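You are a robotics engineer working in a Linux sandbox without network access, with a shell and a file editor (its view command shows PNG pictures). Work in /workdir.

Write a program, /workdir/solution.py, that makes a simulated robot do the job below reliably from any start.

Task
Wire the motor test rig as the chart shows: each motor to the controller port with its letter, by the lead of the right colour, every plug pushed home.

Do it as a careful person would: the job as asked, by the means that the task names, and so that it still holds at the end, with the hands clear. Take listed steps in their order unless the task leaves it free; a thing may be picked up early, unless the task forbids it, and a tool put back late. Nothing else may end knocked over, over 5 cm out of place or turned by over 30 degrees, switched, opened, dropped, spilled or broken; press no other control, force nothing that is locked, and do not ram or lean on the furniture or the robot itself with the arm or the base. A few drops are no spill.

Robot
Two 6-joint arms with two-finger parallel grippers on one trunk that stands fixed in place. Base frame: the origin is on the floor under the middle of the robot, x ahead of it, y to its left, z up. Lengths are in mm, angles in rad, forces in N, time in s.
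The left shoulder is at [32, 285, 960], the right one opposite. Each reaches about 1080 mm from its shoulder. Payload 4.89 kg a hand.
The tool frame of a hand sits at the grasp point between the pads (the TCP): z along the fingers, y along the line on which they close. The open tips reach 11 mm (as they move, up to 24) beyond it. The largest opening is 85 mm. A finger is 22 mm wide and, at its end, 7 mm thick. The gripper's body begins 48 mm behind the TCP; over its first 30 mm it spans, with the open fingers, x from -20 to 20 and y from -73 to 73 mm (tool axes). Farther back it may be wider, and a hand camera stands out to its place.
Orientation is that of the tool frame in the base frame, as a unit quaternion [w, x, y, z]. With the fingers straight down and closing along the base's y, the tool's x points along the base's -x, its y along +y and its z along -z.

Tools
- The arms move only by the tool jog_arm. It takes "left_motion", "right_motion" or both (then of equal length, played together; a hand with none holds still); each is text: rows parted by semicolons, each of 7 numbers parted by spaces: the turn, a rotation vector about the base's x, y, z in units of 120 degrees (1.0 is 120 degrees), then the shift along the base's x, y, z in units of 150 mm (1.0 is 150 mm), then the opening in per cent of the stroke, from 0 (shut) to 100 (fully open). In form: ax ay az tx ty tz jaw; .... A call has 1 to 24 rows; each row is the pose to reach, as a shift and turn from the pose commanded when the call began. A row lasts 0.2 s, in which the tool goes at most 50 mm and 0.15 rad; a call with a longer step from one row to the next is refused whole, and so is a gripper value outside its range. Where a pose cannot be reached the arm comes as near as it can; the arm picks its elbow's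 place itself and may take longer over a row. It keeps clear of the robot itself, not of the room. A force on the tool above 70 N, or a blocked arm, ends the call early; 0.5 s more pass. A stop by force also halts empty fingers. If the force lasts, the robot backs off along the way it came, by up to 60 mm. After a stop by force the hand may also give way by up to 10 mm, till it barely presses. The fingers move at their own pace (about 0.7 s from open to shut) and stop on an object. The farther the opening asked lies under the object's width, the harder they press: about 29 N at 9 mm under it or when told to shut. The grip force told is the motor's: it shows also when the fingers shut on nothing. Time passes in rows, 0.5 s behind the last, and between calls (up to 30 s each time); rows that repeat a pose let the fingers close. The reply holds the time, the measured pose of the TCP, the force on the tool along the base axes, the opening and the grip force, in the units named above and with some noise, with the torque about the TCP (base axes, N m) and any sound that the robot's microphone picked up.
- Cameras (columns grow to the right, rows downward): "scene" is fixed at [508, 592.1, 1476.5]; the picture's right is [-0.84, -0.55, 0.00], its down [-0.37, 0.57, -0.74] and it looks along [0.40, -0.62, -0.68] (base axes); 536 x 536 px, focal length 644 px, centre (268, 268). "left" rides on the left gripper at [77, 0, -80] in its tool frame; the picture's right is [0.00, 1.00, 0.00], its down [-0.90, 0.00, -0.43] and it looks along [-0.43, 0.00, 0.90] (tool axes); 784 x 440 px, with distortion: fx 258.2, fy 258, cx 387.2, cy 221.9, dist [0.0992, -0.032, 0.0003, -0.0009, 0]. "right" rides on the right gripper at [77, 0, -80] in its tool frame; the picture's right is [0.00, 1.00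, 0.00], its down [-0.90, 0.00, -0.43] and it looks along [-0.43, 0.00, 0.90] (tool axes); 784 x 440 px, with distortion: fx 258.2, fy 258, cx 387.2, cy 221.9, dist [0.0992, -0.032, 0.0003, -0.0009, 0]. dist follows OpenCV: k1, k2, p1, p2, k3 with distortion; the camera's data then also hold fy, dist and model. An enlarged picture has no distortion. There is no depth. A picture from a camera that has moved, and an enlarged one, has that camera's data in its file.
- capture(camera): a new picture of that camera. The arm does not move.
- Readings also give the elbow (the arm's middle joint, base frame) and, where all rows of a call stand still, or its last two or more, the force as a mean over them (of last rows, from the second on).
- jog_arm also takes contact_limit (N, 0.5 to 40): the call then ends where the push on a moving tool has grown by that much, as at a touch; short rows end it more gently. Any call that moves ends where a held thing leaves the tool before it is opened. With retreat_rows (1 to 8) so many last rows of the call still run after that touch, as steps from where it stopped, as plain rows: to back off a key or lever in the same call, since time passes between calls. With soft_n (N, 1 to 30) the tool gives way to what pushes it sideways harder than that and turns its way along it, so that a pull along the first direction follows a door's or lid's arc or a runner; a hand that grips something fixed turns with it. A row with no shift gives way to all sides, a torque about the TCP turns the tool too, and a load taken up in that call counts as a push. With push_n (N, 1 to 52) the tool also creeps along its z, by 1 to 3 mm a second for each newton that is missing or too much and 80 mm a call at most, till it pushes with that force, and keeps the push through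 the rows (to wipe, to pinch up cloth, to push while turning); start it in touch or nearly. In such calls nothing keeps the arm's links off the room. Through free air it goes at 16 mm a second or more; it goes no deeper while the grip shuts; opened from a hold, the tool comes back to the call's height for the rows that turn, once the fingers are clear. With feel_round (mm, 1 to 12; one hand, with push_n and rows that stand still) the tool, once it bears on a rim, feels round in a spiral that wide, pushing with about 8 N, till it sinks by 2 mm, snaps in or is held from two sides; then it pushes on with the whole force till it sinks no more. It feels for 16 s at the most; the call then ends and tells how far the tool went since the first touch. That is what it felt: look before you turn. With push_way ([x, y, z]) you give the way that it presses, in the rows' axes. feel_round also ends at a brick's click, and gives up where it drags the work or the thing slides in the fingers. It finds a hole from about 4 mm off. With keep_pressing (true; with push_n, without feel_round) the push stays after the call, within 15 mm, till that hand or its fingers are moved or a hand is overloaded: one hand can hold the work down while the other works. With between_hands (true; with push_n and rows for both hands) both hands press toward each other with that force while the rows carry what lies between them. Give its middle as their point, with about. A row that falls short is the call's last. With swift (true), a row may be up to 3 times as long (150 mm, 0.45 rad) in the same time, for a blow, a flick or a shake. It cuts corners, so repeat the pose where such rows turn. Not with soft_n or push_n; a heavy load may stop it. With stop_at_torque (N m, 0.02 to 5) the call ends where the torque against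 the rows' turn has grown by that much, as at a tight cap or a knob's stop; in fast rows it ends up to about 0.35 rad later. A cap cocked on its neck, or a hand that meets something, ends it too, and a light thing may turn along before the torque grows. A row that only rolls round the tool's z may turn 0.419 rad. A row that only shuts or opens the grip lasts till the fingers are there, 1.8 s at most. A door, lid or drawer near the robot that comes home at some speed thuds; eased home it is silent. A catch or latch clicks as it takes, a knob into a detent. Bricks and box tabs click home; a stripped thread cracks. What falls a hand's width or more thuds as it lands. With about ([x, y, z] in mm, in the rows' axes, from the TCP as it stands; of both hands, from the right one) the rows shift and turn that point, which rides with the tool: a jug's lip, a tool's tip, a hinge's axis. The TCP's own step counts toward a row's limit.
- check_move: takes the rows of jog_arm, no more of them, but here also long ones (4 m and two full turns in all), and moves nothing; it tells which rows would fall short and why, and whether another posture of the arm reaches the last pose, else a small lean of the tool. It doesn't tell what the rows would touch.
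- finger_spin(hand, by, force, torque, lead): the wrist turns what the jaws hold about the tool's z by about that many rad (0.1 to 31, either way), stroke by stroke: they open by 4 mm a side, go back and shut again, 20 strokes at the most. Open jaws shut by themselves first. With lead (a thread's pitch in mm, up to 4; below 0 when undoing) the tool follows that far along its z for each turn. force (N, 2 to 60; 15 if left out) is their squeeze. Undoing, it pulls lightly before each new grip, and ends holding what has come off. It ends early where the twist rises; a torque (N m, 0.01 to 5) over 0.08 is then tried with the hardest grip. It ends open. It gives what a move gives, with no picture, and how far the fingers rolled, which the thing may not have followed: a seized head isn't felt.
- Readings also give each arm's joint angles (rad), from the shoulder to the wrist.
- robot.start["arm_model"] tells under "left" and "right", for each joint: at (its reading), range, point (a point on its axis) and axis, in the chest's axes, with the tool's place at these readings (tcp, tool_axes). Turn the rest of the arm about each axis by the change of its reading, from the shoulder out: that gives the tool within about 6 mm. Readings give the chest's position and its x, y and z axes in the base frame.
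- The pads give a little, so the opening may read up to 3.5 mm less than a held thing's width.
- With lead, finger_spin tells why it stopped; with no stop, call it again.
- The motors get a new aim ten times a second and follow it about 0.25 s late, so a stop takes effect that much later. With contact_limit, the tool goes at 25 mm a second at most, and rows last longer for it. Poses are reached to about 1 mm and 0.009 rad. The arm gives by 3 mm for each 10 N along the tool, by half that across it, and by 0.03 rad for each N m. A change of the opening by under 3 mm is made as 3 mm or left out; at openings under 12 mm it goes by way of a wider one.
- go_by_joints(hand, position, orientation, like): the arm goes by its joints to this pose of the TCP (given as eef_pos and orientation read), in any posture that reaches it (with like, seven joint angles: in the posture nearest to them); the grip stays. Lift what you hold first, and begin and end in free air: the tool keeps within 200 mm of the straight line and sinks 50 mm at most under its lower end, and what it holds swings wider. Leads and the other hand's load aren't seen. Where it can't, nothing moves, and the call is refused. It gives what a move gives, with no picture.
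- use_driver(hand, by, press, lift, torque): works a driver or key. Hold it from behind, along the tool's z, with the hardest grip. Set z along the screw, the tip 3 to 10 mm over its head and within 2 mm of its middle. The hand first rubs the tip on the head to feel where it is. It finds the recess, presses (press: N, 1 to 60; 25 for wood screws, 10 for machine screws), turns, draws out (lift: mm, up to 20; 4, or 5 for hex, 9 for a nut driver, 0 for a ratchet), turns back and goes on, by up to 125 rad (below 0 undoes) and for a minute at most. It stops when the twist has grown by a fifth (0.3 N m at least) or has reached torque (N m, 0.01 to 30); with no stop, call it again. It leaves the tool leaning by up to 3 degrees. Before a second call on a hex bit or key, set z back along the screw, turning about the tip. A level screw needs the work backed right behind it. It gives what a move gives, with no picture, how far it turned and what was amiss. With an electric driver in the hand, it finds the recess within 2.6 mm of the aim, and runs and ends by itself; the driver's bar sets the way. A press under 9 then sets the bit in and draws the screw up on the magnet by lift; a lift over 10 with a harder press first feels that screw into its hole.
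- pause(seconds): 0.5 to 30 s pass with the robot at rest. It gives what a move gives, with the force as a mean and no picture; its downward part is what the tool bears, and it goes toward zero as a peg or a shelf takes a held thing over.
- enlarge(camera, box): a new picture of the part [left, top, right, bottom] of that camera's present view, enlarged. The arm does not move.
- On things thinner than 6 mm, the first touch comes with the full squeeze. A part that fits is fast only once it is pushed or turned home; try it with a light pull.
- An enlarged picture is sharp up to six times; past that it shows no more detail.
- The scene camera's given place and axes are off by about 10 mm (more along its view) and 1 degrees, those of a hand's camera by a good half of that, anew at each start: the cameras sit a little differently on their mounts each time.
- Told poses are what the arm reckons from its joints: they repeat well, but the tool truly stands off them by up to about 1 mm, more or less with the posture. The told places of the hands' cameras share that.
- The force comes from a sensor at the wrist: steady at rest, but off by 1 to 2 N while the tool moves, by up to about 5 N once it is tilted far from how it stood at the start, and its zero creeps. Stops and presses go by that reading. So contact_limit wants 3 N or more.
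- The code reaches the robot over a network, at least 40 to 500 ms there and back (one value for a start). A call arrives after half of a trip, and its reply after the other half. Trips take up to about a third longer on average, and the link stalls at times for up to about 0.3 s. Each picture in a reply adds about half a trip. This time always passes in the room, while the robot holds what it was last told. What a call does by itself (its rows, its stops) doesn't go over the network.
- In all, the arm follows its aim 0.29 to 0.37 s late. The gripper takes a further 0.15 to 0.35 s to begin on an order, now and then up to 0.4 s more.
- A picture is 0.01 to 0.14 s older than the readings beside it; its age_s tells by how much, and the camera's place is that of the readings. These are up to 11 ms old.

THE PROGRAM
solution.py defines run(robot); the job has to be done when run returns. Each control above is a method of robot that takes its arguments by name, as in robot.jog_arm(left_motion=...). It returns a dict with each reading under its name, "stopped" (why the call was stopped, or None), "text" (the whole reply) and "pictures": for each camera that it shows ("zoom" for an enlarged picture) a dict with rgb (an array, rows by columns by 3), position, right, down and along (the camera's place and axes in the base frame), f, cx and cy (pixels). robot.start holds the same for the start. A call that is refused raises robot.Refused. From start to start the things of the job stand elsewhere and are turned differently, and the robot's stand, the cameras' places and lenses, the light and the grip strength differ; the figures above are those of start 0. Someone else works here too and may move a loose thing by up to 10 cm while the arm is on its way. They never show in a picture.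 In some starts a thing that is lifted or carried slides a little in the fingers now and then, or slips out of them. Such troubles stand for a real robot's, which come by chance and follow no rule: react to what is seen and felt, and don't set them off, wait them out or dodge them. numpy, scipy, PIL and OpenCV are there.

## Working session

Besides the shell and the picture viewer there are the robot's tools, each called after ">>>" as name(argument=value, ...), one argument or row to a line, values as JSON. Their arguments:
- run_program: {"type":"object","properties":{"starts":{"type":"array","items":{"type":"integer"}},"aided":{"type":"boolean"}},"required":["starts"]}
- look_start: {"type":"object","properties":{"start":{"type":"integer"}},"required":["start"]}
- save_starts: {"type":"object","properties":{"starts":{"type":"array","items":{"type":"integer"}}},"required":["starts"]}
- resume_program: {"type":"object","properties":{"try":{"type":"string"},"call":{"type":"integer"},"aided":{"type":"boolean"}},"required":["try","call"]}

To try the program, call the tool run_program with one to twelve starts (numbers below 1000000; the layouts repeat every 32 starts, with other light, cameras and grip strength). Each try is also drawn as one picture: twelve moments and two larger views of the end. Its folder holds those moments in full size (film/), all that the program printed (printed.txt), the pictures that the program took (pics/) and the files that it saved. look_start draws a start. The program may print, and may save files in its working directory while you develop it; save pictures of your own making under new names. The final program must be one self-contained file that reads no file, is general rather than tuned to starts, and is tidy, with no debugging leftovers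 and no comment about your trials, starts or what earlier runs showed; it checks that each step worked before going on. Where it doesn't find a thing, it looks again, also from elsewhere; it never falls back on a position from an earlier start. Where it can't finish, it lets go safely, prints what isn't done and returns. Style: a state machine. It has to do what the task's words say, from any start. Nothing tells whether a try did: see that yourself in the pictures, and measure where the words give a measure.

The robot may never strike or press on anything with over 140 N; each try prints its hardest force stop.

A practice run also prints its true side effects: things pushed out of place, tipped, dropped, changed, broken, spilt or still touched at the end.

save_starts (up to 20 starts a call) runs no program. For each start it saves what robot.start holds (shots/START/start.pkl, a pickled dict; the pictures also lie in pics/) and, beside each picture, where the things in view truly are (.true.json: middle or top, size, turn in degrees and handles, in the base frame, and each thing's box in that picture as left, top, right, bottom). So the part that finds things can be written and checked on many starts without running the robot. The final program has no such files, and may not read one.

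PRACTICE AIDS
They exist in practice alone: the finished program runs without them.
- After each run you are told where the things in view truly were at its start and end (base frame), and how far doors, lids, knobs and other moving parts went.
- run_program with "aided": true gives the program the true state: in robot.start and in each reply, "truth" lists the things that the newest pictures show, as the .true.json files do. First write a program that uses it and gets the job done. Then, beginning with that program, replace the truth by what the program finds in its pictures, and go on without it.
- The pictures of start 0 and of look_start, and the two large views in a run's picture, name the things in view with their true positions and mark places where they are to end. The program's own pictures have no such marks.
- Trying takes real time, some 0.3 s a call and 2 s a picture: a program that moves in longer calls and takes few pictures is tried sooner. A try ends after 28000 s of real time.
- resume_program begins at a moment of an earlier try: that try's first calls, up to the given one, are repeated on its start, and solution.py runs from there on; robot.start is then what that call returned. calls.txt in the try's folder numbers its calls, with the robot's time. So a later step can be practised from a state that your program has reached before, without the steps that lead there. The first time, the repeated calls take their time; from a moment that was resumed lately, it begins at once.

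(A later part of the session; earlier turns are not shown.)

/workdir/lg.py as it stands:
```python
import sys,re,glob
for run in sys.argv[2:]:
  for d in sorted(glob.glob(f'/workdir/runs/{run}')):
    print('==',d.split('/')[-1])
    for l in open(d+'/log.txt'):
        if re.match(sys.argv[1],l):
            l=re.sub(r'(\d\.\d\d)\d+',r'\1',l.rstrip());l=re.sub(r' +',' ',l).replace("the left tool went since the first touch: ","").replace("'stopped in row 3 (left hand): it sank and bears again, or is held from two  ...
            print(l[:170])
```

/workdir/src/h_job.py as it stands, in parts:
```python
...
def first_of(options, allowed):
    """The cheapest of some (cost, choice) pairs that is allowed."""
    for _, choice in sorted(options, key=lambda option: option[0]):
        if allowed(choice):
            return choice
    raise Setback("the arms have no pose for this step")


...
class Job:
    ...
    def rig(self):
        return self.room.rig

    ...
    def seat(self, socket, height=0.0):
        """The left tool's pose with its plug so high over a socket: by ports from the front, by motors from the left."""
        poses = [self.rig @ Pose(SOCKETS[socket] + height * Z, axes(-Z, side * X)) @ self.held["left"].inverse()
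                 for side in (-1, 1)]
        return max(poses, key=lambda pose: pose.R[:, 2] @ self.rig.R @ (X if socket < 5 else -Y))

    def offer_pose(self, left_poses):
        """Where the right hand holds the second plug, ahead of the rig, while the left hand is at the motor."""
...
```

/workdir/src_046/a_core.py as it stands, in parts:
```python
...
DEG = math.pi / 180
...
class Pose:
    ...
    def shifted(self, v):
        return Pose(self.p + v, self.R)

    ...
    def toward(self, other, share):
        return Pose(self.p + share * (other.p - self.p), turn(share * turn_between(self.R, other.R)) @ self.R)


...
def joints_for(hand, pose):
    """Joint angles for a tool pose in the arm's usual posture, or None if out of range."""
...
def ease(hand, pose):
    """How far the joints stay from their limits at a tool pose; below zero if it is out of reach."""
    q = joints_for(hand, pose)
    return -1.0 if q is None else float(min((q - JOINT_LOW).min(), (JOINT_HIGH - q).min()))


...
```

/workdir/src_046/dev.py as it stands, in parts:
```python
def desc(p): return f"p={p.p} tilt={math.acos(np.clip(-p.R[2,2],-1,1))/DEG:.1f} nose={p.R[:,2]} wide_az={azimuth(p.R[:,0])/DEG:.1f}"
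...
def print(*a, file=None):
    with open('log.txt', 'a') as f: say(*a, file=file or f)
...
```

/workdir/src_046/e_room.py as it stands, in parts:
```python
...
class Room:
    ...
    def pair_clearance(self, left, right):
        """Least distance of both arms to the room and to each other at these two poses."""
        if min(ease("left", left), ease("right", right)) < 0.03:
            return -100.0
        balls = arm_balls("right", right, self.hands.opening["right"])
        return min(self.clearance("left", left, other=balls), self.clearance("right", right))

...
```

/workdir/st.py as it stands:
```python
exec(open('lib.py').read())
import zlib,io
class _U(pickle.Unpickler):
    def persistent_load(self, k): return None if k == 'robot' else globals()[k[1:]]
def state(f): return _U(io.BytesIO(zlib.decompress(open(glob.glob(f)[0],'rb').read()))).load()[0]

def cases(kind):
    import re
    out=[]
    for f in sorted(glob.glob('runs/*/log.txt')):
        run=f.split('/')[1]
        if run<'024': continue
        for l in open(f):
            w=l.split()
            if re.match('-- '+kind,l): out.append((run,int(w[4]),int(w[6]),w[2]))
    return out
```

>>> run_program(
  starts=[37,47,53,39,45,63,52,41,36,42,59,34],
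)

```text
start 37: the program ran to its end; ended at 928 s after 491 calls; force stops 0; side effects: none; picture: runs/051_start37/film.png
truly, at the start (base frame, mm): red lead middle [909.0, 151.0, 752.0]; red plug middle [1001.0, 140.0, 755.0], turned 120.0 degrees; red plug middle [991.0, 108.0, 755.0], turned -16.0 degrees; green lead middle [937.0, 18.0, 752.0]; green plug middle [1030.0, 27.0, 755.0], turned -11.0 degrees; green plug middle [1027.0, -7.0, 755.0], turned 2.0 degrees; blue lead middle [944.0, -100.0, 752.0]; blue plug middle [1035.0, -82.0, 755.0], turned 0.0 degrees; blue plug middle [1035.0, -116.0, 755.0], turned 4.0 degrees; yellow lead middle [820.0, -209.0, 752.0]; yellow plug middle [899.0, -159.0, 755.0], turned 21.0 degrees; yellow plug middle [911.0, -191.0, 755.0], turned 24.0 degrees; white lead middle [905.0, -249.0, 752.0]; white plug middle [992.0, -217.0, 755.0], turned -5.0 degrees; white plug middle [998.0, -250.0, 755.0], turned 15.0 degrees; motor test rig middle [854.0, 232.0, 784.0], turned -98.0 degrees
truly, at the end (base frame, mm): red lead middle [805.0, 261.0, 886.0]; red plug middle [860.0, 237.0, 822.0], turned 81.0 degrees; red plug middle [810.0, 317.0, 798.0], turned 82.0 degrees; green lead middle [799.0, 200.0, 884.0]; green plug middle [845.0, 125.0, 822.0], turned 81.0 degrees; green plug middle [805.0, 281.0, 798.0], turned 81.0 degrees; blue lead middle [810.0, 301.0, 887.0]; blue plug middle [875.0, 350.0, 822.0], turned 83.0 degrees; blue plug middle [800.0, 246.0, 798.0], turned 82.0 degrees; yellow lead middle [804.0, 185.0, 895.0]; yellow plug middle [795.0, 210.0, 798.0], turned -98.0 degrees; yellow plug middle [853.0, 181.0, 822.0], turned -98.0 degrees; white lead middle [802.0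, 241.0, 885.0]; white plug middle [791.0, 174.0, 798.0], turned -96.0 degrees; white plug middle [867.0, 294.0, 822.0], turned -96.0 degrees; motor test rig middle [836.0, 241.0, 783.0], turned -98.0 degrees
SETBACK 368 white plug_motor>let_go>move a pose is out of the left arm's reach
SETBACK 448 blue plug_motor>let_go>move a pose is out of the left arm's reach
filled 10 todo [] real 2351

start 47: the program ran to its end; ended at 898 s after 499 calls; force stops 0; side effects: none; picture: runs/051_start47/film.png
truly, at the start (base frame, mm): red lead middle [884.0, 34.0, 752.0]; red plug middle [971.0, 3.0, 755.0], turned -32.0 degrees; red plug middle [955.0, -27.0, 755.0], turned -35.0 degrees; green lead middle [843.0, -56.0, 752.0]; green plug middle [934.0, -77.0, 755.0], turned -31.0 degrees; green plug middle [920.0, -108.0, 755.0], turned -15.0 degrees; blue lead middle [970.0, -216.0, 752.0]; blue plug middle [1059.0, -189.0, 755.0], turned 10.0 degrees; blue plug middle [1062.0, -223.0, 755.0], turned 17.0 degrees; yellow lead middle [851.0, -232.0, 753.0]; yellow plug middle [931.0, -180.0, 755.0], turned 18.0 degrees; yellow plug middle [946.0, -228.0, 755.0], turned -165.0 degrees; white lead middle [755.0, -325.0, 752.0]; white plug middle [847.0, -314.0, 755.0], turned -10.0 degrees; white plug middle [845.0, -347.0, 755.0], turned 3.0 degrees; motor test rig middle [805.0, 152.0, 784.0], turned -104.0 degrees
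truly, at the end (base frame, mm): red lead middle [757.0, 184.0, 887.0]; red plug middle [805.0, 158.0, 822.0], turned 75.0 degrees; red plug middle [763.0, 242.0, 798.0], turned 77.0 degrees; green lead middle [747.0, 131.0, 887.0]; green plug middle [778.0, 47.0, 822.0], turned 75.0 degrees; green plug middle [755.0, 206.0, 798.0], turned 75.0 degrees; blue lead middle [765.0, 236.0, 886.0]; blue plug middle [831.0, 268.0, 822.0], turned 77.0 degrees; blue plug middle [746.0, 172.0, 798.0], turned 77.0 degrees; yellow lead middle [750.0, 148.0, 891.0]; yellow plug middle [791.0, 103.0, 822.0], turned 75.0 degrees; yellow plug middle [737.0, 137.0, 798.0], turned 77.0 degrees; white lead middle [750.0, 172.0, 886.0]; white plug middle [818.0, 213.0, 822.0], turned 78.0 degrees; white plug middle [729.0, 102.0, 798.0], turned 77.0 degrees; motor test rig middle [781.0, 163.0, 783.0], turned -104.0 degrees
SETBACK 274 red plug_motor>together the two arms have no free way
SETBACK 456 blue plug_motor>let_go>move a pose is out of the left arm's reach
filled 10 todo [] real 2202

start 53: the program ran to its end; ended at 817 s after 387 calls; force stops 0; side effects: mr yellow lead in is still touched; mr yellow lead is still touched; picture: runs/051_start53/film.png
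truly, at the start (base frame, mm): red lead middle [858.0, 182.0, 752.0]; red plug middle [951.0, 185.0, 755.0], turned -7.0 degrees; red plug middle [946.0, 151.0, 755.0], turned 6.0 degrees; green lead middle [874.0, 114.0, 752.0]; green plug middle [967.0, 110.0, 755.0], turned -20.0 degrees; green plug middle [959.0, 77.0, 755.0], turned -7.0 degrees; blue lead middle [746.0, -28.0, 752.0]; blue plug middle [835.0, -1.0, 755.0], turned 6.0 degrees; blue plug middle [838.0, -35.0, 755.0], turned 9.0 degrees; yellow lead middle [957.0, -84.0, 752.0]; yellow plug middle [1040.0, -40.0, 755.0], turned 16.0 degrees; yellow plug middle [1049.0, -73.0, 755.0], turned 20.0 degrees; white lead middle [915.0, -176.0, 754.0]; white plug middle [989.0, -120.0, 755.0], turned 41.0 degrees; white plug middle [1005.0, -148.0, 755.0], turned -153.0 degrees; motor test rig middle [806.0, 359.0, 783.0], turned -77.0 degrees
truly, at the end (base frame, mm): red lead middle [858.0, 182.0, 752.0]; red plug middle [951.0, 185.0, 755.0], turned -7.0 degrees; red plug middle [946.0, 151.0, 755.0], turned 6.0 degrees; green lead middle [773.0, 315.0, 859.0]; green plug middle [854.0, 278.0, 822.0], turned 102.0 degrees; green plug middle [760.0, 409.0, 798.0], turned 103.0 degrees; blue lead middle [746.0, -28.0, 752.0]; blue plug middle [835.0, -1.0, 755.0], turned 4.0 degrees; blue plug middle [838.0, -35.0, 755.0], turned -1.0 degrees; yellow lead middle [803.0, 297.0, 865.0]; yellow plug middle [841.0, 333.0, 822.0], turned -77.0 degrees; yellow plug middle [740.0, 197.0, 858.0], turned 80.0 degrees; white lead middle [915.0, -176.0, 754.0]; white plug middle [989.0, -120.0, 755.0], turned 41.0 degrees; white plug middle [1005.0, -148.0, 755.0], turned -153.0 degrees; motor test rig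 middle [804.0, 383.0, 783.0], turned -77.0 degrees
SETBACK 194 yellow plug_motor>together the two arms have no free way
SETBACK 223 yellow plug_motor>together the two arms have no free way
SETBACK 252 yellow plug_motor>together the two arms have no free way
SETBACK 290 yellow take_first>take_hanging>grasp_plug the yellow plug is not where it was seen
SETBACK 307 yellow take_first>take_hanging>grasp_plug the yellow plug is not where it was seen
SETBACK 386 yellow plug_motor>let_go the fingers caught on something
filled 3 todo ['yellow', 'red', 'white', 'blue'] real 2000

start 39: the program crashed; ended at 332 s after 192 calls; force stops 0; side effects: mr yellow lead is still touched; picture: runs/051_start39/film.png
truly, at the start (base frame, mm): red lead middle [824.0, 157.0, 753.0]; red plug middle [911.0, 124.0, 755.0], turned 113.0 degrees; red plug middle [893.0, 95.0, 755.0], turned 17.0 degrees; green lead middle [864.0, -24.0, 753.0]; green plug middle [917.0, 60.0, 755.0], turned 49.0 degrees; green plug middle [960.0, -4.0, 755.0], turned -154.0 degrees; blue lead middle [941.0, -43.0, 754.0]; blue plug middle [1035.0, -62.0, 755.0], turned -104.0 degrees; blue plug middle [1014.0, -98.0, 755.0], turned -115.0 degrees; yellow lead middle [789.0, -114.0, 752.0]; yellow plug middle [879.0, -119.0, 755.0], turned -23.0 degrees; yellow plug middle [879.0, -135.0, 755.0], turned -15.0 degrees; white lead middle [822.0, -165.0, 752.0]; white plug middle [915.0, -172.0, 755.0], turned -26.0 degrees; white plug middle [906.0, -205.0, 755.0], turned -8.0 degrees
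truly, at the end (base frame, mm): red lead middle [824.0, 157.0, 752.0]; red plug middle [910.0, 124.0, 755.0], turned -7.0 degrees; red plug middle [893.0, 95.0, 755.0], turned -16.0 degrees; green lead middle [859.0, 409.0, 881.0]; green plug middle [862.0, 498.0, 798.0], turned -95.0 degrees; green plug middle [910.0, 344.0, 822.0], turned -95.0 degrees; blue lead middle [936.0, -41.0, 752.0]; blue plug middle [1027.0, -64.0, 755.0], turned -29.0 degrees; blue plug middle [1010.0, -97.0, 755.0], turned 53.0 degrees; yellow lead middle [890.0, -52.0, 1025.0]; yellow plug middle [862.0, -152.0, 1035.0], turned -15.0 degrees; yellow plug middle [889.0, -54.0, 894.0], turned -16.0 degrees; white lead middle [822.0, -165.0, 752.0]; white plug middle [915.0, -172.0, 755.0], turned -24.0 degrees; white plug middle [906.0, -205.0, 755.0], turned -9.0 degrees; usb stick middle [1100.0, 80.0, 803.0], turned -90.0 degrees
SETBACK 139 green plug_motor>let_go>move a pose is out of the left arm's reach
Traceback (most recent call last):
  File "solution.py", line 2024, in run
    state = steps(job, state)
  File "solution.py", line 1990, in steps
    state = state()
  File "solution.py", line 1520, in unhook
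    hands, room, hooked = self.hands, self.room, self.find_hooked()
                                                 ~~~~~~~~~~~~~~~~^^
  File "solution.py", line 1516, in find_hooked
    return hooked_lead(views, self.colour, others, points, level + 3)
  File "solution.py", line 848, in hooked_lead
    own, hooked = aloft(maps[colour]), points[:0]
                  ~~~~~^^^^^^^^^^^^^^
  File "solution.py", line 843, in aloft
    for (view, _), (other, tint) in itertools.permutations(zip(views, tints)):
        ^^^^^^^^^^^^^^^^^^^^^^^^
ValueError: too many values to unpack (expected 2)

start 45: the program crashed; ended at 250 s after 128 calls; force stops 0; side effects: mr yellow lead is still touched; picture: runs/051_start45/film.png
truly, at the start (base frame, mm): red lead middle [933.0, 142.0, 752.0]; red plug middle [1026.0, 148.0, 755.0], turned -6.0 degrees; red plug middle [1022.0, 114.0, 755.0], turned 8.0 degrees; green lead middle [932.0, 48.0, 752.0]; green plug middle [1021.0, 78.0, 755.0], turned 1.0 degrees; green plug middle [1026.0, 44.0, 755.0], turned 14.0 degrees; blue lead middle [798.0, -48.0, 752.0]; blue plug middle [890.0, -35.0, 755.0], turned -6.0 degrees; blue plug middle [889.0, -69.0, 755.0], turned 4.0 degrees; yellow lead middle [943.0, -106.0, 753.0]; yellow plug middle [1024.0, -61.0, 755.0], turned -162.0 degrees; yellow plug middle [1034.0, -93.0, 755.0], turned 167.0 degrees; white lead middle [848.0, -126.0, 752.0]; white plug middle [942.0, -122.0, 755.0], turned -11.0 degrees; white plug middle [937.0, -155.0, 755.0], turned 1.0 degrees; motor test rig middle [878.0, 337.0, 783.0], turned -86.0 degrees
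truly, at the end (base frame, mm): red lead middle [933.0, 142.0, 752.0]; red plug middle [1026.0, 148.0, 755.0], turned -6.0 degrees; red plug middle [1022.0, 114.0, 755.0], turned 8.0 degrees; green lead middle [848.0, 288.0, 881.0]; green plug middle [910.0, 226.0, 822.0], turned 94.0 degrees; green plug middle [840.0, 371.0, 798.0], turned 94.0 degrees; blue lead middle [798.0, -48.0, 752.0]; blue plug middle [890.0, -35.0, 755.0], turned -37.0 degrees; blue plug middle [889.0, -68.0, 755.0], turned 116.0 degrees; yellow lead middle [870.0, -75.0, 1020.0]; yellow plug middle [844.0, -167.0, 1021.0], turned -16.0 degrees; yellow plug middle [870.0, -78.0, 887.0], turned -14.0 degrees; white lead middle [848.0, -126.0, 752.0]; white plug middle [942.0, -122.0, 755.0], turned 102.0 degrees; white plug middle [937.0, -155.0, 755.0], turned 1.0 degrees; usb stick middle [1100.0, 130.0, 803.0], turned -90.0 degrees
Traceback (most recent call last):
  File "solution.py", line 2024, in run
    state = steps(job, state)
  File "solution.py", line 1990, in steps
    state = state()
  File "solution.py", line 1520, in unhook
    hands, room, hooked = self.hands, self.room, self.find_hooked()
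                                                 ~~~~~~~~~~~~~~~~^^
  File "solution.py", line 1516, in find_hooked
    return hooked_lead(views, self.colour, others, points, level + 3)
  File "solution.py", line 848, in hooked_lead
    own, hooked = aloft(maps[colour]), points[:0]
                  ~~~~~^^^^^^^^^^^^^^
  File "solution.py", line 843, in aloft
    for (view, _), (other, tint) in itertools.permutations(zip(views, tints)):
        ^^^^^^^^^^^^^^^^^^^^^^^^
ValueError: too many values to unpack (expected 2)

start 63: the program ran to its end; ended at 744 s after 366 calls; force stops 0; side effects: mr white lead out is still touched; picture: runs/051_start63/film.png
truly, at the start (base frame, mm): red lead middle [787.0, -84.0, 752.0]; red plug middle [875.0, -53.0, 755.0], turned 6.0 degrees; red plug middle [880.0, -87.0, 755.0], turned -5.0 degrees; green lead middle [853.0, -117.0, 752.0]; green plug middle [942.0, -85.0, 755.0], turned 16.0 degrees; green plug middle [944.0, -119.0, 755.0], turned 2.0 degrees; blue lead middle [829.0, -215.0, 752.0]; blue plug middle [915.0, -179.0, 755.0], turned 13.0 degrees; blue plug middle [922.0, -212.0, 755.0], turned 16.0 degrees; yellow lead middle [942.0, -316.0, 752.0]; yellow plug middle [1015.0, -254.0, 755.0], turned 33.0 degrees; yellow plug middle [1029.0, -287.0, 755.0], turned 57.0 degrees; white lead middle [880.0, -377.0, 755.0]; white plug middle [951.0, -316.0, 755.0], turned -152.0 degrees; white plug middle [969.0, -348.0, 755.0], turned -151.0 degrees; motor test rig middle [811.0, 171.0, 783.0], turned -80.0 degrees
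truly, at the end (base frame, mm): red lead middle [792.0, 164.0, 867.0]; red plug middle [835.0, 175.0, 822.0], turned 100.0 degrees; red plug middle [762.0, 236.0, 798.0], turned -80.0 degrees; green lead middle [786.0, 103.0, 854.0]; green plug middle [855.0, 63.0, 823.0], turned 100.0 degrees; green plug middle [770.0, 200.0, 798.0], turned 100.0 degrees; blue lead middle [828.0, -211.0, 752.0]; blue plug middle [915.0, -178.0, 755.0], turned 13.0 degrees; blue plug middle [917.0, -194.0, 755.0], turned 37.0 degrees; yellow lead middle [788.0, 132.0, 894.0]; yellow plug middle [782.0, 129.0, 798.0], turned -80.0 degrees; yellow plug middle [845.0, 119.0, 822.0], turned -80.0 degrees; white lead middle [865.0, -191.0, 786.0]; white plug middle [937.0, -88.0, 755.0], turned 163.0 degrees; usb stick middle [1050.0, -70.0, 803.0], turned -90.0 degrees; usb hub middle [1050.0, -70.0, 765.0], turned -90.0 degrees
SETBACK 311 white pinch_second>take_hanging>grasp_plug the fingers did not close squarely on the white plug
SETBACK 331 white plug_motor>together the two arms have no free way
SETBACK 351 white plug_motor>together the two arms have no free way
SETBACK 359 white recover>lay_down>move the left arm did not get where it should
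SETBACK 362 white recover>move>go the left arm did not get where it should
SETBACK 365 white recover>move>go the left arm did not get where it should
filled 6 todo ['white', 'blue'] real 1912

start 52: the program crashed; ended at 410 s after 215 calls; force stops 0; side effects: mr red lead is still touched; picture: runs/051_start52/film.png
truly, at the start (base frame, mm): red lead middle [784.0, 70.0, 752.0]; red plug middle [872.0, 39.0, 755.0], turned -32.0 degrees; red plug middle [855.0, 10.0, 755.0], turned -15.0 degrees; green lead middle [888.0, -19.0, 754.0]; green plug middle [941.0, 60.0, 755.0], turned 116.0 degrees; green plug middle [977.0, 19.0, 755.0], turned 128.0 degrees; blue lead middle [889.0, -60.0, 754.0]; blue plug middle [981.0, -59.0, 755.0], turned 172.0 degrees; blue plug middle [979.0, -76.0, 755.0], turned 25.0 degrees; yellow lead middle [987.0, -132.0, 752.0]; yellow plug middle [1073.0, -168.0, 755.0], turned -41.0 degrees; yellow plug middle [1055.0, -196.0, 755.0], turned -14.0 degrees; white lead middle [913.0, -238.0, 752.0]; white plug middle [1003.0, -210.0, 755.0], turned 0.0 degrees; white plug middle [1006.0, -244.0, 755.0], turned 13.0 degrees; motor test rig middle [870.0, 262.0, 783.0], turned -80.0 degrees
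truly, at the end (base frame, mm): red lead middle [865.0, -22.0, 1006.0]; red plug middle [846.0, -124.0, 1058.0], turned -4.0 degrees; red plug middle [853.0, -21.0, 863.0], turned -15.0 degrees; green lead middle [850.0, 199.0, 842.0]; green plug middle [913.0, 153.0, 822.0], turned 98.0 degrees; green plug middle [829.0, 291.0, 798.0], turned -81.0 degrees; blue lead middle [857.0, -35.0, 851.0]; blue plug middle [866.0, -53.0, 763.0], turned -54.0 degrees; blue plug middle [881.0, -43.0, 763.0], turned -60.0 degrees; yellow lead middle [854.0, 196.0, 893.0]; yellow plug middle [904.0, 209.0, 822.0], turned 100.0 degrees; yellow plug middle [841.0, 220.0, 798.0], turned 99.0 degrees; white lead middle [913.0, -238.0, 752.0]; white plug middle [1003.0, -210.0, 755.0], turned 0.0 degrees; white plug middle [1006.0, -244.0, 755.0], turned 13.0 degrees; motor test rig middle [870.0, 262.0, 783.0], turned -80.0 degrees
Traceback (most recent call last):
  File "solution.py", line 2024, in run
    state = steps(job, state)
  File "solution.py", line 1990, in steps
    state = state()
  File "solution.py", line 1520, in unhook
    hands, room, hooked = self.hands, self.room, self.find_hooked()
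                                                 ~~~~~~~~~~~~~~~~^^
  File "solution.py", line 1516, in find_hooked
    return hooked_lead(views, self.colour, others, points, level + 3)
  File "solution.py", line 848, in hooked_lead
    own, hooked = aloft(maps[colour]), points[:0]
                  ~~~~~^^^^^^^^^^^^^^
  File "solution.py", line 843, in aloft
    for (view, _), (other, tint) in itertools.permutations(zip(views, tints)):
        ^^^^^^^^^^^^^^^^^^^^^^^^
ValueError: too many values to unpack (expected 2)

start 41: the program ran to its end; ended at 903 s after 435 calls; force stops 0; side effects: none; picture: runs/051_start41/film.png
truly, at the start (base frame, mm): red lead middle [835.0, 22.0, 754.0]; red plug middle [924.0, 52.0, 755.0], turned -55.0 degrees; red plug middle [926.0, 23.0, 755.0], turned -167.0 degrees; green lead middle [784.0, -17.0, 754.0]; green plug middle [873.0, -32.0, 755.0], turned -14.0 degrees; green plug middle [871.0, -49.0, 755.0], turned 60.0 degrees; blue lead middle [729.0, -151.0, 752.0]; blue plug middle [802.0, -94.0, 755.0], turned 23.0 degrees; blue plug middle [818.0, -124.0, 755.0], turned 3.0 degrees; yellow lead middle [861.0, -127.0, 752.0]; yellow plug middle [941.0, -74.0, 755.0], turned 15.0 degrees; yellow plug middle [947.0, -108.0, 755.0], turned 7.0 degrees; white lead middle [866.0, -228.0, 752.0]; white plug middle [959.0, -218.0, 755.0], turned -11.0 degrees; white plug middle [956.0, -252.0, 755.0], turned 2.0 degrees; motor test rig middle [844.0, 262.0, 783.0], turned -90.0 degrees
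truly, at the end (base frame, mm): red lead middle [813.0, 277.0, 887.0]; red plug middle [808.0, 334.0, 798.0], turned -91.0 degrees; red plug middle [868.0, 262.0, 822.0], turned -91.0 degrees; green lead middle [826.0, 199.0, 849.0]; green plug middle [868.0, 148.0, 822.0], turned 88.0 degrees; green plug middle [808.0, 298.0, 798.0], turned 91.0 degrees; blue lead middle [811.0, 327.0, 885.0]; blue plug middle [807.0, 262.0, 798.0], turned -90.0 degrees; blue plug middle [868.0, 376.0, 822.0], turned -90.0 degrees; yellow lead middle [826.0, 202.0, 897.0]; yellow plug middle [807.0, 226.0, 798.0], turned -90.0 degrees; yellow plug middle [868.0, 205.0, 822.0], turned -91.0 degrees; white lead middle [815.0, 256.0, 889.0]; white plug middle [807.0, 190.0, 798.0], turned -90.0 degrees; white plug middle [868.0, 319.0, 822.0], turned -89.0 degrees; motor test rig middle [844.0, 262.0, 783.0], turned -90.0 degrees
filled 10 todo [] real 2609

start 36: the program ran to its end; ended at 828 s after 451 calls; force stops 0; side effects: none; picture: runs/051_start36/film.png
truly, at the start (base frame, mm): red lead middle [830.0, 54.0, 752.0]; red plug middle [918.0, 74.0, 755.0], turned 11.0 degrees; red plug middle [923.0, 41.0, 755.0], turned 12.0 degrees; green lead middle [747.0, 23.0, 752.0]; green plug middle [840.0, 20.0, 755.0], turned -17.0 degrees; green plug middle [833.0, -13.0, 755.0], turned -4.0 degrees; blue lead middle [697.0, -82.0, 752.0]; blue plug middle [782.0, -43.0, 755.0], turned 15.0 degrees; blue plug middle [790.0, -76.0, 755.0], turned 18.0 degrees; yellow lead middle [829.0, -109.0, 752.0]; yellow plug middle [917.0, -78.0, 755.0], turned 13.0 degrees; yellow plug middle [922.0, -112.0, 755.0], turned 7.0 degrees; white lead middle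 [826.0, -190.0, 752.0]; white plug middle [917.0, -170.0, 755.0], turned -5.0 degrees; white plug middle [918.0, -204.0, 755.0], turned 8.0 degrees; motor test rig middle [791.0, 292.0, 783.0], turned -86.0 degrees
truly, at the end (base frame, mm): red lead middle [770.0, 290.0, 879.0]; red plug middle [815.0, 294.0, 822.0], turned 93.0 degrees; red plug middle [750.0, 361.0, 798.0], turned 93.0 degrees; green lead middle [769.0, 260.0, 884.0]; green plug middle [822.0, 180.0, 822.0], turned 93.0 degrees; green plug middle [753.0, 326.0, 798.0], turned 93.0 degrees; blue lead middle [785.0, 342.0, 892.0]; blue plug middle [808.0, 408.0, 822.0], turned 94.0 degrees; blue plug middle [755.0, 290.0, 798.0], turned -87.0 degrees; yellow lead middle [799.0, 198.0, 849.0]; yellow plug middle [818.0, 237.0, 822.0], turned 95.0 degrees; yellow plug middle [757.0, 254.0, 798.0], turned -88.0 degrees; white lead middle [763.0, 285.0, 887.0]; white plug middle [811.0, 350.0, 822.0], turned 95.0 degrees; white plug middle [759.0, 218.0, 798.0], turned 94.0 degrees; motor test rig middle [791.0, 292.0, 783.0], turned -86.0 degrees
filled 10 todo [] real 2131

start 42: the program ran to its end; ended at 1042 s after 457 calls; force stops 0; side effects: none; picture: runs/051_start42/film.png
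truly, at the start (base frame, mm): red lead middle [679.0, -13.0, 752.0]; red plug middle [762.0, 30.0, 755.0], turned 14.0 degrees; red plug middle [772.0, -2.0, 755.0], turned 28.0 degrees; green lead middle [731.0, -73.0, 753.0]; green plug middle [831.0, -60.0, 755.0], turned 71.0 degrees; green plug middle [805.0, -137.0, 763.0], turned -80.0 degrees; blue lead middle [814.0, -113.0, 754.0]; blue plug middle [875.0, -42.0, 755.0], turned -52.0 degrees; blue plug middle [895.0, -69.0, 755.0], turned -9.0 degrees; yellow lead middle [882.0, -161.0, 754.0]; yellow plug middle [971.0, -184.0, 755.0], turned 67.0 degrees; yellow plug middle [960.0, -214.0, 755.0], turned 53.0 degrees; white lead middle [881.0, -237.0, 752.0]; white plug middle [967.0, -273.0, 755.0], turned -39.0 degrees; white plug middle [949.0, -301.0, 755.0], turned -26.0 degrees; motor test rig middle [786.0, 212.0, 783.0], turned -93.0 degrees
truly, at the end (base frame, mm): red lead middle [755.0, 215.0, 872.0]; red plug middle [809.0, 211.0, 822.0], turned 85.0 degrees; red plug middle [753.0, 286.0, 798.0], turned 85.0 degrees; green lead middle [746.0, 163.0, 879.0]; green plug middle [751.0, 250.0, 798.0], turned -94.0 degrees; green plug middle [801.0, 97.0, 822.0], turned -96.0 degrees; blue lead middle [789.0, 255.0, 885.0]; blue plug middle [816.0, 325.0, 822.0], turned 87.0 degrees; blue plug middle [749.0, 215.0, 798.0], turned -94.0 degrees; yellow lead middle [757.0, 148.0, 890.0]; yellow plug middle [806.0, 154.0, 822.0], turned 86.0 degrees; yellow plug middle [747.0, 178.0, 799.0], turned 86.0 degrees; white lead middle [752.0, 231.0, 862.0]; white plug middle [813.0, 268.0, 822.0], turned 87.0 degrees; white plug middle [744.0, 143.0, 798.0], turned 85.0 degrees; motor test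 rig middle [785.0, 212.0, 783.0], turned -94.0 degrees
filled 10 todo [] real 2888

start 59: the program ran to its end; ended at 728 s after 388 calls; force stops 0; side effects: mr rig is still touched; mr yellow lead out is still touched; mr green lead is still touched; picture: runs/051_start59/film.png
truly, at the start (base frame, mm): red lead middle [707.0, 151.0, 752.0]; red plug middle [799.0, 159.0, 755.0], turned 14.0 degrees; red plug middle [796.0, 126.0, 755.0], turned -36.0 degrees; green lead middle [858.0, 108.0, 753.0]; green plug middle [953.0, 121.0, 755.0], turned -14.0 degrees; green plug middle [940.0, 89.0, 755.0], turned -30.0 degrees; blue lead middle [871.0, 48.0, 752.0]; blue plug middle [962.0, 33.0, 755.0], turned -24.0 degrees; blue plug middle [951.0, 1.0, 755.0], turned -14.0 degrees; yellow lead middle [801.0, -22.0, 752.0]; yellow plug middle [889.0, -55.0, 755.0], turned -27.0 degrees; yellow plug middle [871.0, -84.0, 755.0], turned -33.0 degrees; white lead middle [809.0, -142.0, 752.0]; white plug middle [900.0, -122.0, 755.0], turned -5.0 degrees; white plug middle [901.0, -156.0, 755.0], turned 8.0 degrees
truly, at the end (base frame, mm): red lead middle [707.0, 151.0, 752.0]; red plug middle [799.0, 159.0, 755.0], turned 14.0 degrees; red plug middle [796.0, 126.0, 755.0], turned -23.0 degrees; green lead middle [796.0, 302.0, 883.0]; green plug middle [867.0, 244.0, 823.0], turned 104.0 degrees; green plug middle [770.0, 372.0, 798.0], turned 107.0 degrees; blue lead middle [870.0, 47.0, 752.0]; blue plug middle [962.0, 33.0, 755.0], turned -19.0 degrees; blue plug middle [950.0, 1.0, 755.0], turned 34.0 degrees; yellow lead middle [800.0, 295.0, 896.0]; yellow plug middle [853.0, 299.0, 822.0], turned -76.0 degrees;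 white lead middle [809.0, -142.0, 752.0]; white plug middle [900.0, -122.0, 755.0], turned -5.0 degrees; white plug middle [901.0, -156.0, 755.0], turned 8.0 degrees; motor test rig middle [814.0, 347.0, 783.0], turned -75.0 degrees; soldering iron middle [1075.0, 410.0, 789.0], turned -90.0 degrees
truly, parts that move: laptop lid turns from 0 (shut) to 115 (open) degrees: -0 at the start, -0 to -0 on the way, -0 at the end
SETBACK 167 yellow plug_motor>together the two arms have no free way
SETBACK 196 yellow plug_motor>together the two arms have no free way
SETBACK 225 yellow plug_motor>together the two arms have no free way
SETBACK 341 yellow plug_port>push_home the yellow plug did not snap home
SETBACK 364 yellow plug_port>push_home the yellow plug did not snap home
SETBACK 387 yellow plug_port>push_home the yellow plug did not snap home
filled 3 todo ['yellow', 'red', 'white', 'blue'] real 2086

start 34: the program ran to its end; ended at 1088 s after 540 calls; force stops 0; side effects: none; picture: runs/051_start34/film.png
truly, at the start (base frame, mm): red lead middle [747.0, 29.0, 752.0]; red plug middle [832.0, 65.0, 755.0], turned 14.0 degrees; red plug middle [840.0, 32.0, 755.0], turned 27.0 degrees; green lead middle [609.0, -76.0, 752.0]; green plug middle [691.0, -30.0, 755.0], turned 8.0 degrees; green plug middle [702.0, -62.0, 755.0], turned -16.0 degrees; blue lead middle [782.0, -42.0, 752.0]; blue plug middle [874.0, -27.0, 755.0], turned -5.0 degrees; blue plug middle [873.0, -61.0, 755.0], turned -26.0 degrees; yellow lead middle [841.0, -80.0, 752.0]; yellow plug middle [937.0, -77.0, 755.0], turned -26.0 degrees; yellow plug middle [920.0, -107.0, 755.0], turned -84.0 degrees; white lead middle [712.0, -229.0, 752.0]; white plug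 middle [804.0, -212.0, 755.0], turned -7.0 degrees; white plug middle [804.0, -246.0, 755.0], turned 6.0 degrees; motor test rig middle [706.0, 215.0, 783.0], turned -91.0 degrees
truly, at the end (base frame, mm): red lead middle [652.0, 208.0, 855.0]; red plug middle [710.0, 204.0, 822.0], turned 79.0 degrees; red plug middle [661.0, 284.0, 798.0], turned 83.0 degrees; green lead middle [628.0, 152.0, 832.0]; green plug middle [692.0, 92.0, 822.0], turned 81.0 degrees; green plug middle [655.0, 248.0, 798.0], turned 82.0 degrees; blue lead middle [731.0, -94.0, 765.0]; blue plug middle [665.0, -3.0, 761.0], turned 173.0 degrees; blue plug middle [699.0, -233.0, 758.0], turned 55.0 degrees; yellow lead middle [647.0, 116.0, 830.0]; yellow plug middle [701.0, 148.0, 822.0], turned 83.0 degrees; yellow plug middle [645.0, 177.0, 798.0], turned -100.0 degrees; white lead middle [642.0, 213.0, 867.0]; white plug middle [718.0, 260.0, 822.0], turned 82.0 degrees; white plug middle [640.0, 141.0, 798.0], turned 82.0 degrees; motor test rig middle [686.0, 208.0, 783.0], turned -98.0 degrees
SETBACK 447 blue plug_motor>push_home the blue plug did not snap home
SETBACK 478 blue plug_motor>together the two arms have no free way
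SETBACK 509 blue plug_motor>together the two arms have no free way
SETBACK 525 blue pick_cord>grip_cord the blue lead is no longer where it was
SETBACK 532 blue pick_cord>grip_cord the blue lead is no longer where it was
SETBACK 539 blue pick_cord>grip_cord the blue lead is no longer where it was
filled 8 todo ['blue'] real 3280
```

```bash
cd /workdir && sed -i 's/itertools.permutations(zip(views, tints))/itertools.permutations(zip(views, tints), 2)/' src/d_leads.py && cat > k27.py <<'E'
exec(open('st.py').read())
import sys
for run,call in (('051_start47',274),('051_start53',194),('051_start63',331),('051_start59',167),('051_start34',478)):
    f=glob.glob(f'runs/{run}/state_{call:03d}_plug_motor.bin') or glob.glob(f'runs/{run}/state_{call-1:03d}_plug_motor.bin')
    job=state(f[0]); hands=job.hands; room=job.room
    motor=job.wiring[job.colour][1]
    high = first_of(enumerate(job.seat(motor, 130).shifted(-back * X) for back in (0, 20, 40, 60)), lambda pose: ease("left", pose) > 0.1)
    right=job.offer_pose([(high, 50), (job.seat(motor, 25), 0)]).shifted(50 * Z)
    a=(hands.aim['left'],hands.aim['right'])
    print(run,job.colour,'rig',job.rig.p,job.yaw/DEG)
    print(' L',desc(a[0]),'->',desc(high)); print(' R',desc(a[1]),'->',desc(right))
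    for s in np.linspace(0,1,9):
        l,r=a[0].toward(high,s),a[1].toward(right,s)
        print('  ',s,joints_for('left',l),joints_for('right',r),round(room.pair_clearance(l,r),1))
E
python3 k27.py
```

```text
051_start47 red rig [768.72 268.5  748.85] -13.558429445322684
 L p=[ 803.93    5.51 1210.74] tilt=61.3 nose=[ 0.16 -0.86 -0.48] wide_az=25.7 -> p=[828.77 261.56 974.68] tilt=41.7 nose=[-0.16 -0.65 -0.75] wide_az=76.4
 R p=[758.24  -5.57 964.95] tilt=77.6 nose=[-0.27  0.94 -0.21] wide_az=-64.8 -> p=[671.93 161.2  903.44] tilt=68.0 nose=[ 0.16  0.91 -0.37] wide_az=-100.0
   0.0 [ 0.1   0.61  1.04  2.12  0.57 -2.08] [ 0.07  0.91  1.01  1.15  0.3  -2.4 ] 134.8
   0.125 [ 0.06  0.6   1.07  2.01  0.6  -2.11] [ 0.1   0.85  1.19  1.55  0.27 -2.11] -100.0
   0.25 [ 0.03  0.6   1.08  1.91  0.63 -2.13] [ 0.13  0.83  1.33  1.99  0.26 -1.76] -100.0
   0.375 [-0.01  0.61  1.08  1.81  0.67 -2.14] [ 0.16  0.85  1.4   2.41  0.28 -1.42] 118.4
   0.5 [-0.04  0.64  1.06  1.71  0.71 -2.15] [ 0.19  0.88  1.44  2.73  0.33 -1.14] 113.0
   0.625 [-0.07  0.67  1.04  1.63  0.76 -2.14] [ 0.23  0.9   1.45  2.96  0.39 -0.93] 107.7
   0.75 [-0.1   0.72  1.    1.54  0.81 -2.13] [ 0.27  0.92  1.46  3.12  0.47 -0.77] 102.4
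   0.875 [-0.14  0.77  0.95  1.46  0.86 -2.11] [ 0.32  0.93  1.47  3.24  0.56 -0.66] 97.2
   1.0 [-0.16  0.83  0.89  1.39  0.91 -2.09] [ 0.36  0.94  1.48  3.32  0.65 -0.56] 92.0
051_start53 yellow rig [768.47 373.81 748.89] 13.266803355652431
 L p=[ 750.78  -37.72 1225.18] tilt=61.6 nose=[-0.07 -0.88 -0.48] wide_az=10.2 -> p=[838.5  338.25 975.35] tilt=42.2 nose=[ 0.15 -0.65 -0.74] wide_az=103.3
 R p=[708.07 -38.01 962.8 ] tilt=82.3 nose=[-0.46  0.88 -0.13] wide_az=-47.8 -> p=[735.68 178.32 903.15] tilt=68.0 nose=[ 0.16  0.91 -0.37] wide_az=-100.0
   0.0 [ 0.15  0.62  0.89  1.64  0.5  -2.48] [ 0.05  1.    0.83  0.57  0.45 -2.9 ] 124.1
   0.125 [ 0.09  0.58  1.03  1.72  0.53 -2.37] [ 0.07  0.93  0.98  0.81  0.37 -2.72] 119.6
   0.25 [ 0.03  0.55  1.13  1.78  0.56 -2.26] [ 0.1   0.87  1.14  1.18  0.29 -2.43] 115.3
   0.375 [-0.03  0.54  1.2   1.82  0.59 -2.15] None -100.0
   0.5 [-0.08  0.54  1.25  1.85  0.63 -2.05] [ 0.17  0.88  1.37  2.3   0.26 -1.5 ] -100.0
   0.625 [-0.14  0.56  1.28  1.86  0.68 -1.95] [ 0.21  0.94  1.35  2.73  0.32 -1.11] 103.2
   0.75 [-0.19  0.59  1.29  1.88  0.73 -1.85] [ 0.26  0.99  1.31  2.97  0.41 -0.85] 99.3
   0.875 [-0.24  0.62  1.28  1.88  0.78 -1.74] [ 0.3   1.02  1.27  3.1   0.52 -0.69] 95.5
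   1.0 [-0.28  0.67  1.25  1.87  0.84 -1.64] [ 0.35  1.05  1.23  3.18  0.64 -0.57] 91.7
051_start63 white rig [775.61 164.92 747.99] 10.412974870960548
 L p=[ 810.5   -97.62 1210.29] tilt=61.4 nose=[ 0.16 -0.86 -0.48] wide_az=25.5 -> p=[822.95 239.27 974.46] tilt=41.9 nose=[ 0.12 -0.66 -0.74] wide_az=100.4
 R p=[ 765.63 -108.1   951.58] tilt=80.9 nose=[-0.23  0.96 -0.16] wide_az=-78.8 -> p=[713.43  83.63 903.06] tilt=68.0 nose=[ 0.16  0.91 -0.37] wide_az=-100.0
   0.0 [ 0.24  0.76  0.82  2.22  0.64 -1.88] [-0.07  0.92  1.01  0.85  0.34 -2.67] 116.2
   0.125 [ 0.19  0.7   0.96  2.23  0.66 -1.83] [-0.04  0.85  1.17  1.16  0.29 -2.45] 113.0
   0.25 [ 0.14  0.66  1.07  2.22  0.67 -1.78] [-0.01  0.81  1.33  1.55  0.26 -2.15] -100.0
   0.375 [ 0.09  0.63  1.15  2.2   0.69 -1.74] [ 0.02  0.79  1.44  2.    0.25 -1.8 ] -100.0
   0.5 [ 0.04  0.61  1.21  2.17  0.72 -1.7 ] [ 0.06  0.82  1.5   2.42  0.27 -1.46] -100.0
   0.625 [-0.01  0.61  1.26  2.13  0.74 -1.66] [ 0.1   0.85  1.52  2.74  0.32 -1.18] 101.1
   0.75 [-0.06  0.61  1.29  2.08  0.77 -1.62] [ 0.14  0.88  1.53  2.96  0.39 -0.97] 98.2
   0.875 [-0.11  0.63  1.3   2.03  0.8  -1.58] [ 0.18  0.9   1.52  3.1   0.47 -0.83] 95.4
   1.0 [-0.15  0.65  1.3   1.98  0.84 -1.53] [ 0.23  0.91  1.52  3.2   0.55 -0.72] 92.5
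051_start59 yellow rig [782.49 335.35 747.87] 16.086189201164327
 L p=[ 766.11   13.93 1223.83] tilt=61.7 nose=[-0.08 -0.88 -0.47] wide_az=9.9 -> p=[853.91 304.22 973.81] tilt=42.5 nose=[ 0.19 -0.65 -0.74] wide_az=106.1
 R p=[724.19  10.97 965.57] tilt=77.9 nose=[-0.3   0.93 -0.21] wide_az=-72.9 -> p=[758.46 138.24 901.86] tilt=68.0 nose=[ 0.16  0.91 -0.37] wide_az=-100.0
   0.0 [ 0.08  0.62  0.86  1.47  0.49 -2.64] [ 0.1   0.85  1.12  1.19  0.3  -2.37] 135.9
   0.125 [ 0.03  0.59  0.99  1.59  0.52 -2.48] [ 0.11  0.83  1.23  1.54  0.27 -2.1 ] -100.0
   0.25 [-0.01  0.57  1.09  1.7   0.54 -2.33] [ 0.14  0.84  1.31  1.94  0.26 -1.78] -100.0
   0.375 [-0.05  0.57  1.16  1.78  0.58 -2.18] [ 0.16  0.87  1.35  2.31  0.28 -1.46] -100.0
   0.5 [-0.09  0.57  1.21  1.85  0.62 -2.03] [ 0.18  0.91  1.34  2.6   0.32 -1.2 ] 113.5
   0.625 [-0.13  0.59  1.25  1.9   0.67 -1.9 ] [ 0.21  0.95  1.32  2.81  0.37 -1.  ] 108.0
   0.75 [-0.17  0.61  1.26  1.94  0.72 -1.76] [ 0.23  0.99  1.3   2.95  0.44 -0.85] 102.4
   0.875 [-0.2   0.65  1.26  1.97  0.77 -1.63] [ 0.26  1.01  1.27  3.06  0.51 -0.73] 96.9
   1.0 [-0.23  0.69  1.24  1.98  0.83 -1.51] [ 0.29  1.04  1.25  3.13  0.59 -0.64] 91.4
051_start34 blue rig [669.84 215.73 749.15] -1.3662388930903127
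 L p=[ 705.09  -97.39 1224.95] tilt=61.2 nose=[ 0.17 -0.86 -0.48] wide_az=25.9 -> p=[732.71 335.51 974.84] tilt=41.5 nose=[-0.02 -0.66 -0.75] wide_az=88.6
 R p=[670.96 -88.9  977.78] tilt=87.4 nose=[-0.69  0.72 -0.05] wide_az=35.3 -> p=[596.9  204.08 904.15] tilt=68.0 nose=[ 0.16  0.91 -0.37] wide_az=-100.0
   0.0 [ 0.27  0.49  1.22  2.4   0.67 -1.83] [0.03 1.14 0.55 0.19 0.74 2.89] 133.4
   0.125 [ 0.2   0.44  1.33  2.33  0.67 -1.85] None -100.0
   0.25 [ 0.13  0.4   1.41  2.23  0.67 -1.88] None -100.0
   0.375 [ 0.05  0.38  1.47  2.13  0.68 -1.92] [ 0.13  0.81  1.24  0.94  0.31 -2.85] 112.4
   0.5 [-0.03  0.37  1.5   2.02  0.71 -1.96] None -100.0
   0.625 [-0.1   0.38  1.51  1.92  0.74 -1.99] None -100.0
   0.75 [-0.17  0.41  1.51  1.82  0.78 -2.01] [ 0.3   0.87  1.62  3.2   0.37 -0.87] 97.7
   0.875 [-0.24  0.45  1.48  1.74  0.84 -2.01] [ 0.38  0.89  1.61  3.39  0.54 -0.62] 87.0
   1.0 [-0.31  0.51  1.44  1.67  0.89 -2.  ] [ 0.47  0.9   1.59  3.47  0.74 -0.46] 79.7
```

```bash
cd /workdir && python3 lg.py 'SETBACK' 051_start37 051_start39 | cut -c1-200; for r in 37:368 39:139 47:456; do grep -B3 -A6 "^#${r#*:} " runs/051_start${r%:*}/moves.txt | cut -c1-220; echo; done
```

```text
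== 051_start37
SETBACK white ['plug_motor', 'let_go', 'move', 'go', 'route'] a pose is out of the left arm's reach
SETBACK blue ['plug_motor', 'let_go', 'move', 'go', 'route'] a pose is out of the left arm's reach
== 051_start39
SETBACK green ['plug_motor', 'let_go', 'move', 'go', 'route'] a pose is out of the left arm's reach
#365 683.8 rt1722 press<push_home<plug_motor<steps left 3 [885.  427.  851.3] [885.3 426.8 845.3] F [ 1.3  1.  12.3] gap 14.8 {'push_n': 22, 'push_way': [0, 0, -1]}  ['heard: snap']
#366 685.2 rt1725 press<push_home<plug_motor<steps left 3 [885.3 426.8 845.3] [885.3 426.7 845.1] F [3.5 2.2 0.5] gap 14.8 {'push_n': 1, 'push_way': [0, 0, -1]}  
#367 687.4 rt1730 jaws<let_go<plug_motor<steps left 3 [885.3 426.7 845.1] [885.3 426.7 845.1] F [ 0.7 -0.5  2.6] gap 25.6   
#368 690.0 rt1736 feel<let_go<plug_motor<steps left 9 [887.6 442.6 887.1] [887.3 442.1 887.6] F [ 1.1 -0.8  1.9] gap 25.6 {'contact_limit': 4.0}  
#371 695.4 rt1751 go<move<travel<withdraw left 15 [ 616.6  400.  1038.6] [ 616.9  400.1 1038.7] F [-0.9  0.3 -2.2] gap 25.6   
#372 698.9 rt1757 go<move<travel<look_from left 13 [708.9 414.8 991. ] [708.9 414.3 991.7] F [-0.1  0.   0.5] gap 44.8   
#374 702.5 rt1764 go<move<travel<look_from left 12 [649.9 344.5 991. ] [649.5 344.1 991.6] F [-2.   0.3 -2.8] gap 44.8   
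#376 705.3 rt1771 go<move<travel<grasp_plug left 6 [696.1 347.9 915.6] [696.1 348.  916.2] F [-3.   0.3 -2.6] gap 20.8   
#378 708.2 rt1776 go<move<settle<grasp_plug left 8 [730.3 334.6 882. ] [730.1 334.5 882.8] F [-3.3  0.  -3.2] gap 20.8   
#379 709.6 rt1777 go<move<settle<grasp_plug left 3 [730.6 334.7 881.1] [730.  334.6 881.6] F [-2.9  0.  -2.9] gap 20.8   

#136 226.8 rt514 press<push_home<plug_motor<steps left 3 [911.2 350.8 848.4] [911.4 350.7 844. ] F [-1.8  0.  17.7] gap 15.0 {'push_n': 22, 'push_way': [0, 0, -1]}  ['heard: snap']
#137 228.1 rt517 press<push_home<plug_motor<steps left 3 [911.4 350.7 844. ] [911.4 350.5 844. ] F [1.1 1.  0.2] gap 15.0 {'push_n': 1, 'push_way': [0, 0, -1]}  
#138 229.8 rt521 jaws<let_go<plug_motor<steps left 3 [911.4 350.5 844. ] [911.4 350.6 844. ] F [ 1.1  1.2 -0.4] gap 25.9   
#139 232.3 rt525 feel<let_go<plug_motor<steps left 9 [912.8 366.6 886.1] [912.7 367.3 885.4] F [ 1.6  0.6 -0.9] gap 25.9 {'contact_limit': 4.0}  
#143 237.3 rt536 go<move<travel<withdraw left 15 [ 660.2  400.  1038.3] [ 660.   400.3 1038.9] F [ 0.7 -1.   0. ] gap 25.9   
#144 240.7 rt541 go<move<travel<look_from left 13 [740.5 332.7 990.4] [740.  332.5 990.7] F [0.2 0.1 0.3] gap 44.8   
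#146 243.9 rt549 go<move<travel<look_from left 12 [681.5 262.4 990.4] [681.7 262.8 991.2] F [-0.6 -0.6  1.7] gap 44.8   
#148 246.2 rt554 go<move<travel<grasp_plug left 5 [729.7 262.9 917.5] [729.4 262.8 917.4] F [-0.7 -1.4  1.2] gap 20.6   
#150 248.8 rt559 go<move<settle<grasp_plug left 8 [763.3 250.9 883. ] [763.1 250.9 883.5] F [-1.1 -1.3  1. ] gap 20.6   
#151 250.1 rt561 go<move<settle<grasp_plug left 3 [763.4 251.  882.4] [763.  251.  882.7] F [-0.9 -1.7  0.8] gap 20.6   

#453 810.7 rt2003 press<push_home<plug_motor<steps left 3 [856.6 373.5 849. ] [857.  373.5 844.8] F [-5.4 -1.6 14.2] gap 14.7 {'push_n': 22, 'push_way': [0, 0, -1]}  ['heard: snap']
#454 812.0 rt2007 press<push_home<plug_motor<steps left 3 [857.  373.5 844.8] [857.1 373.3 843.7] F [-3.2 -0.7  0.4] gap 14.7 {'push_n': 1, 'push_way': [0, 0, -1]}  
#455 813.8 rt2011 jaws<let_go<plug_motor<steps left 3 [857.1 373.3 843.7] [857.1 373.3 843.7] F [-3.5  0.2 -0.2] gap 25.9   
#456 816.4 rt2016 feel<let_go<plug_motor<steps left 9 [861.  389.1 885.7] [860.7 389.2 885.8] F [-3.5 -0.4 -0.1] gap 25.9 {'contact_limit': 4.0}  
#459 821.6 rt2028 go<move<travel<withdraw left 16 [ 569.3  400.  1038.9] [ 568.8  400.3 1039.1] F [-0.3 -0.5 -1.1] gap 25.9   
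#460 825.0 rt2032 go<move<travel<look_from left 13 [671.5 377.6 991.5] [671.1 377.7 991.2] F [-2.5 -0.4 -0.7] gap 44.8   
#462 828.4 rt2038 go<move<travel<look_from left 12 [612.5 307.3 991.5] [612.4 307.5 991.8] F [-0.9 -0.5 -1.9] gap 44.8   
#464 831.0 rt2044 go<move<travel<grasp_plug left 6 [657.8 308.7 915.7] [657.8 308.6 915.2] F [-1.8 -1.2 -2.1] gap 20.8   
#466 833.7 rt2049 go<move<settle<grasp_plug left 8 [693.1 296.3 882.6] [692.4 296.3 882.3] F [-1.9 -1.1 -2.1] gap 20.8   
#467 835.0 rt2050 go<move<settle<grasp_plug left 3 [693.8 296.3 882.8] [693.3 296.9 882.4] F [-1.9 -1.5 -2. ] gap 20.8   
```

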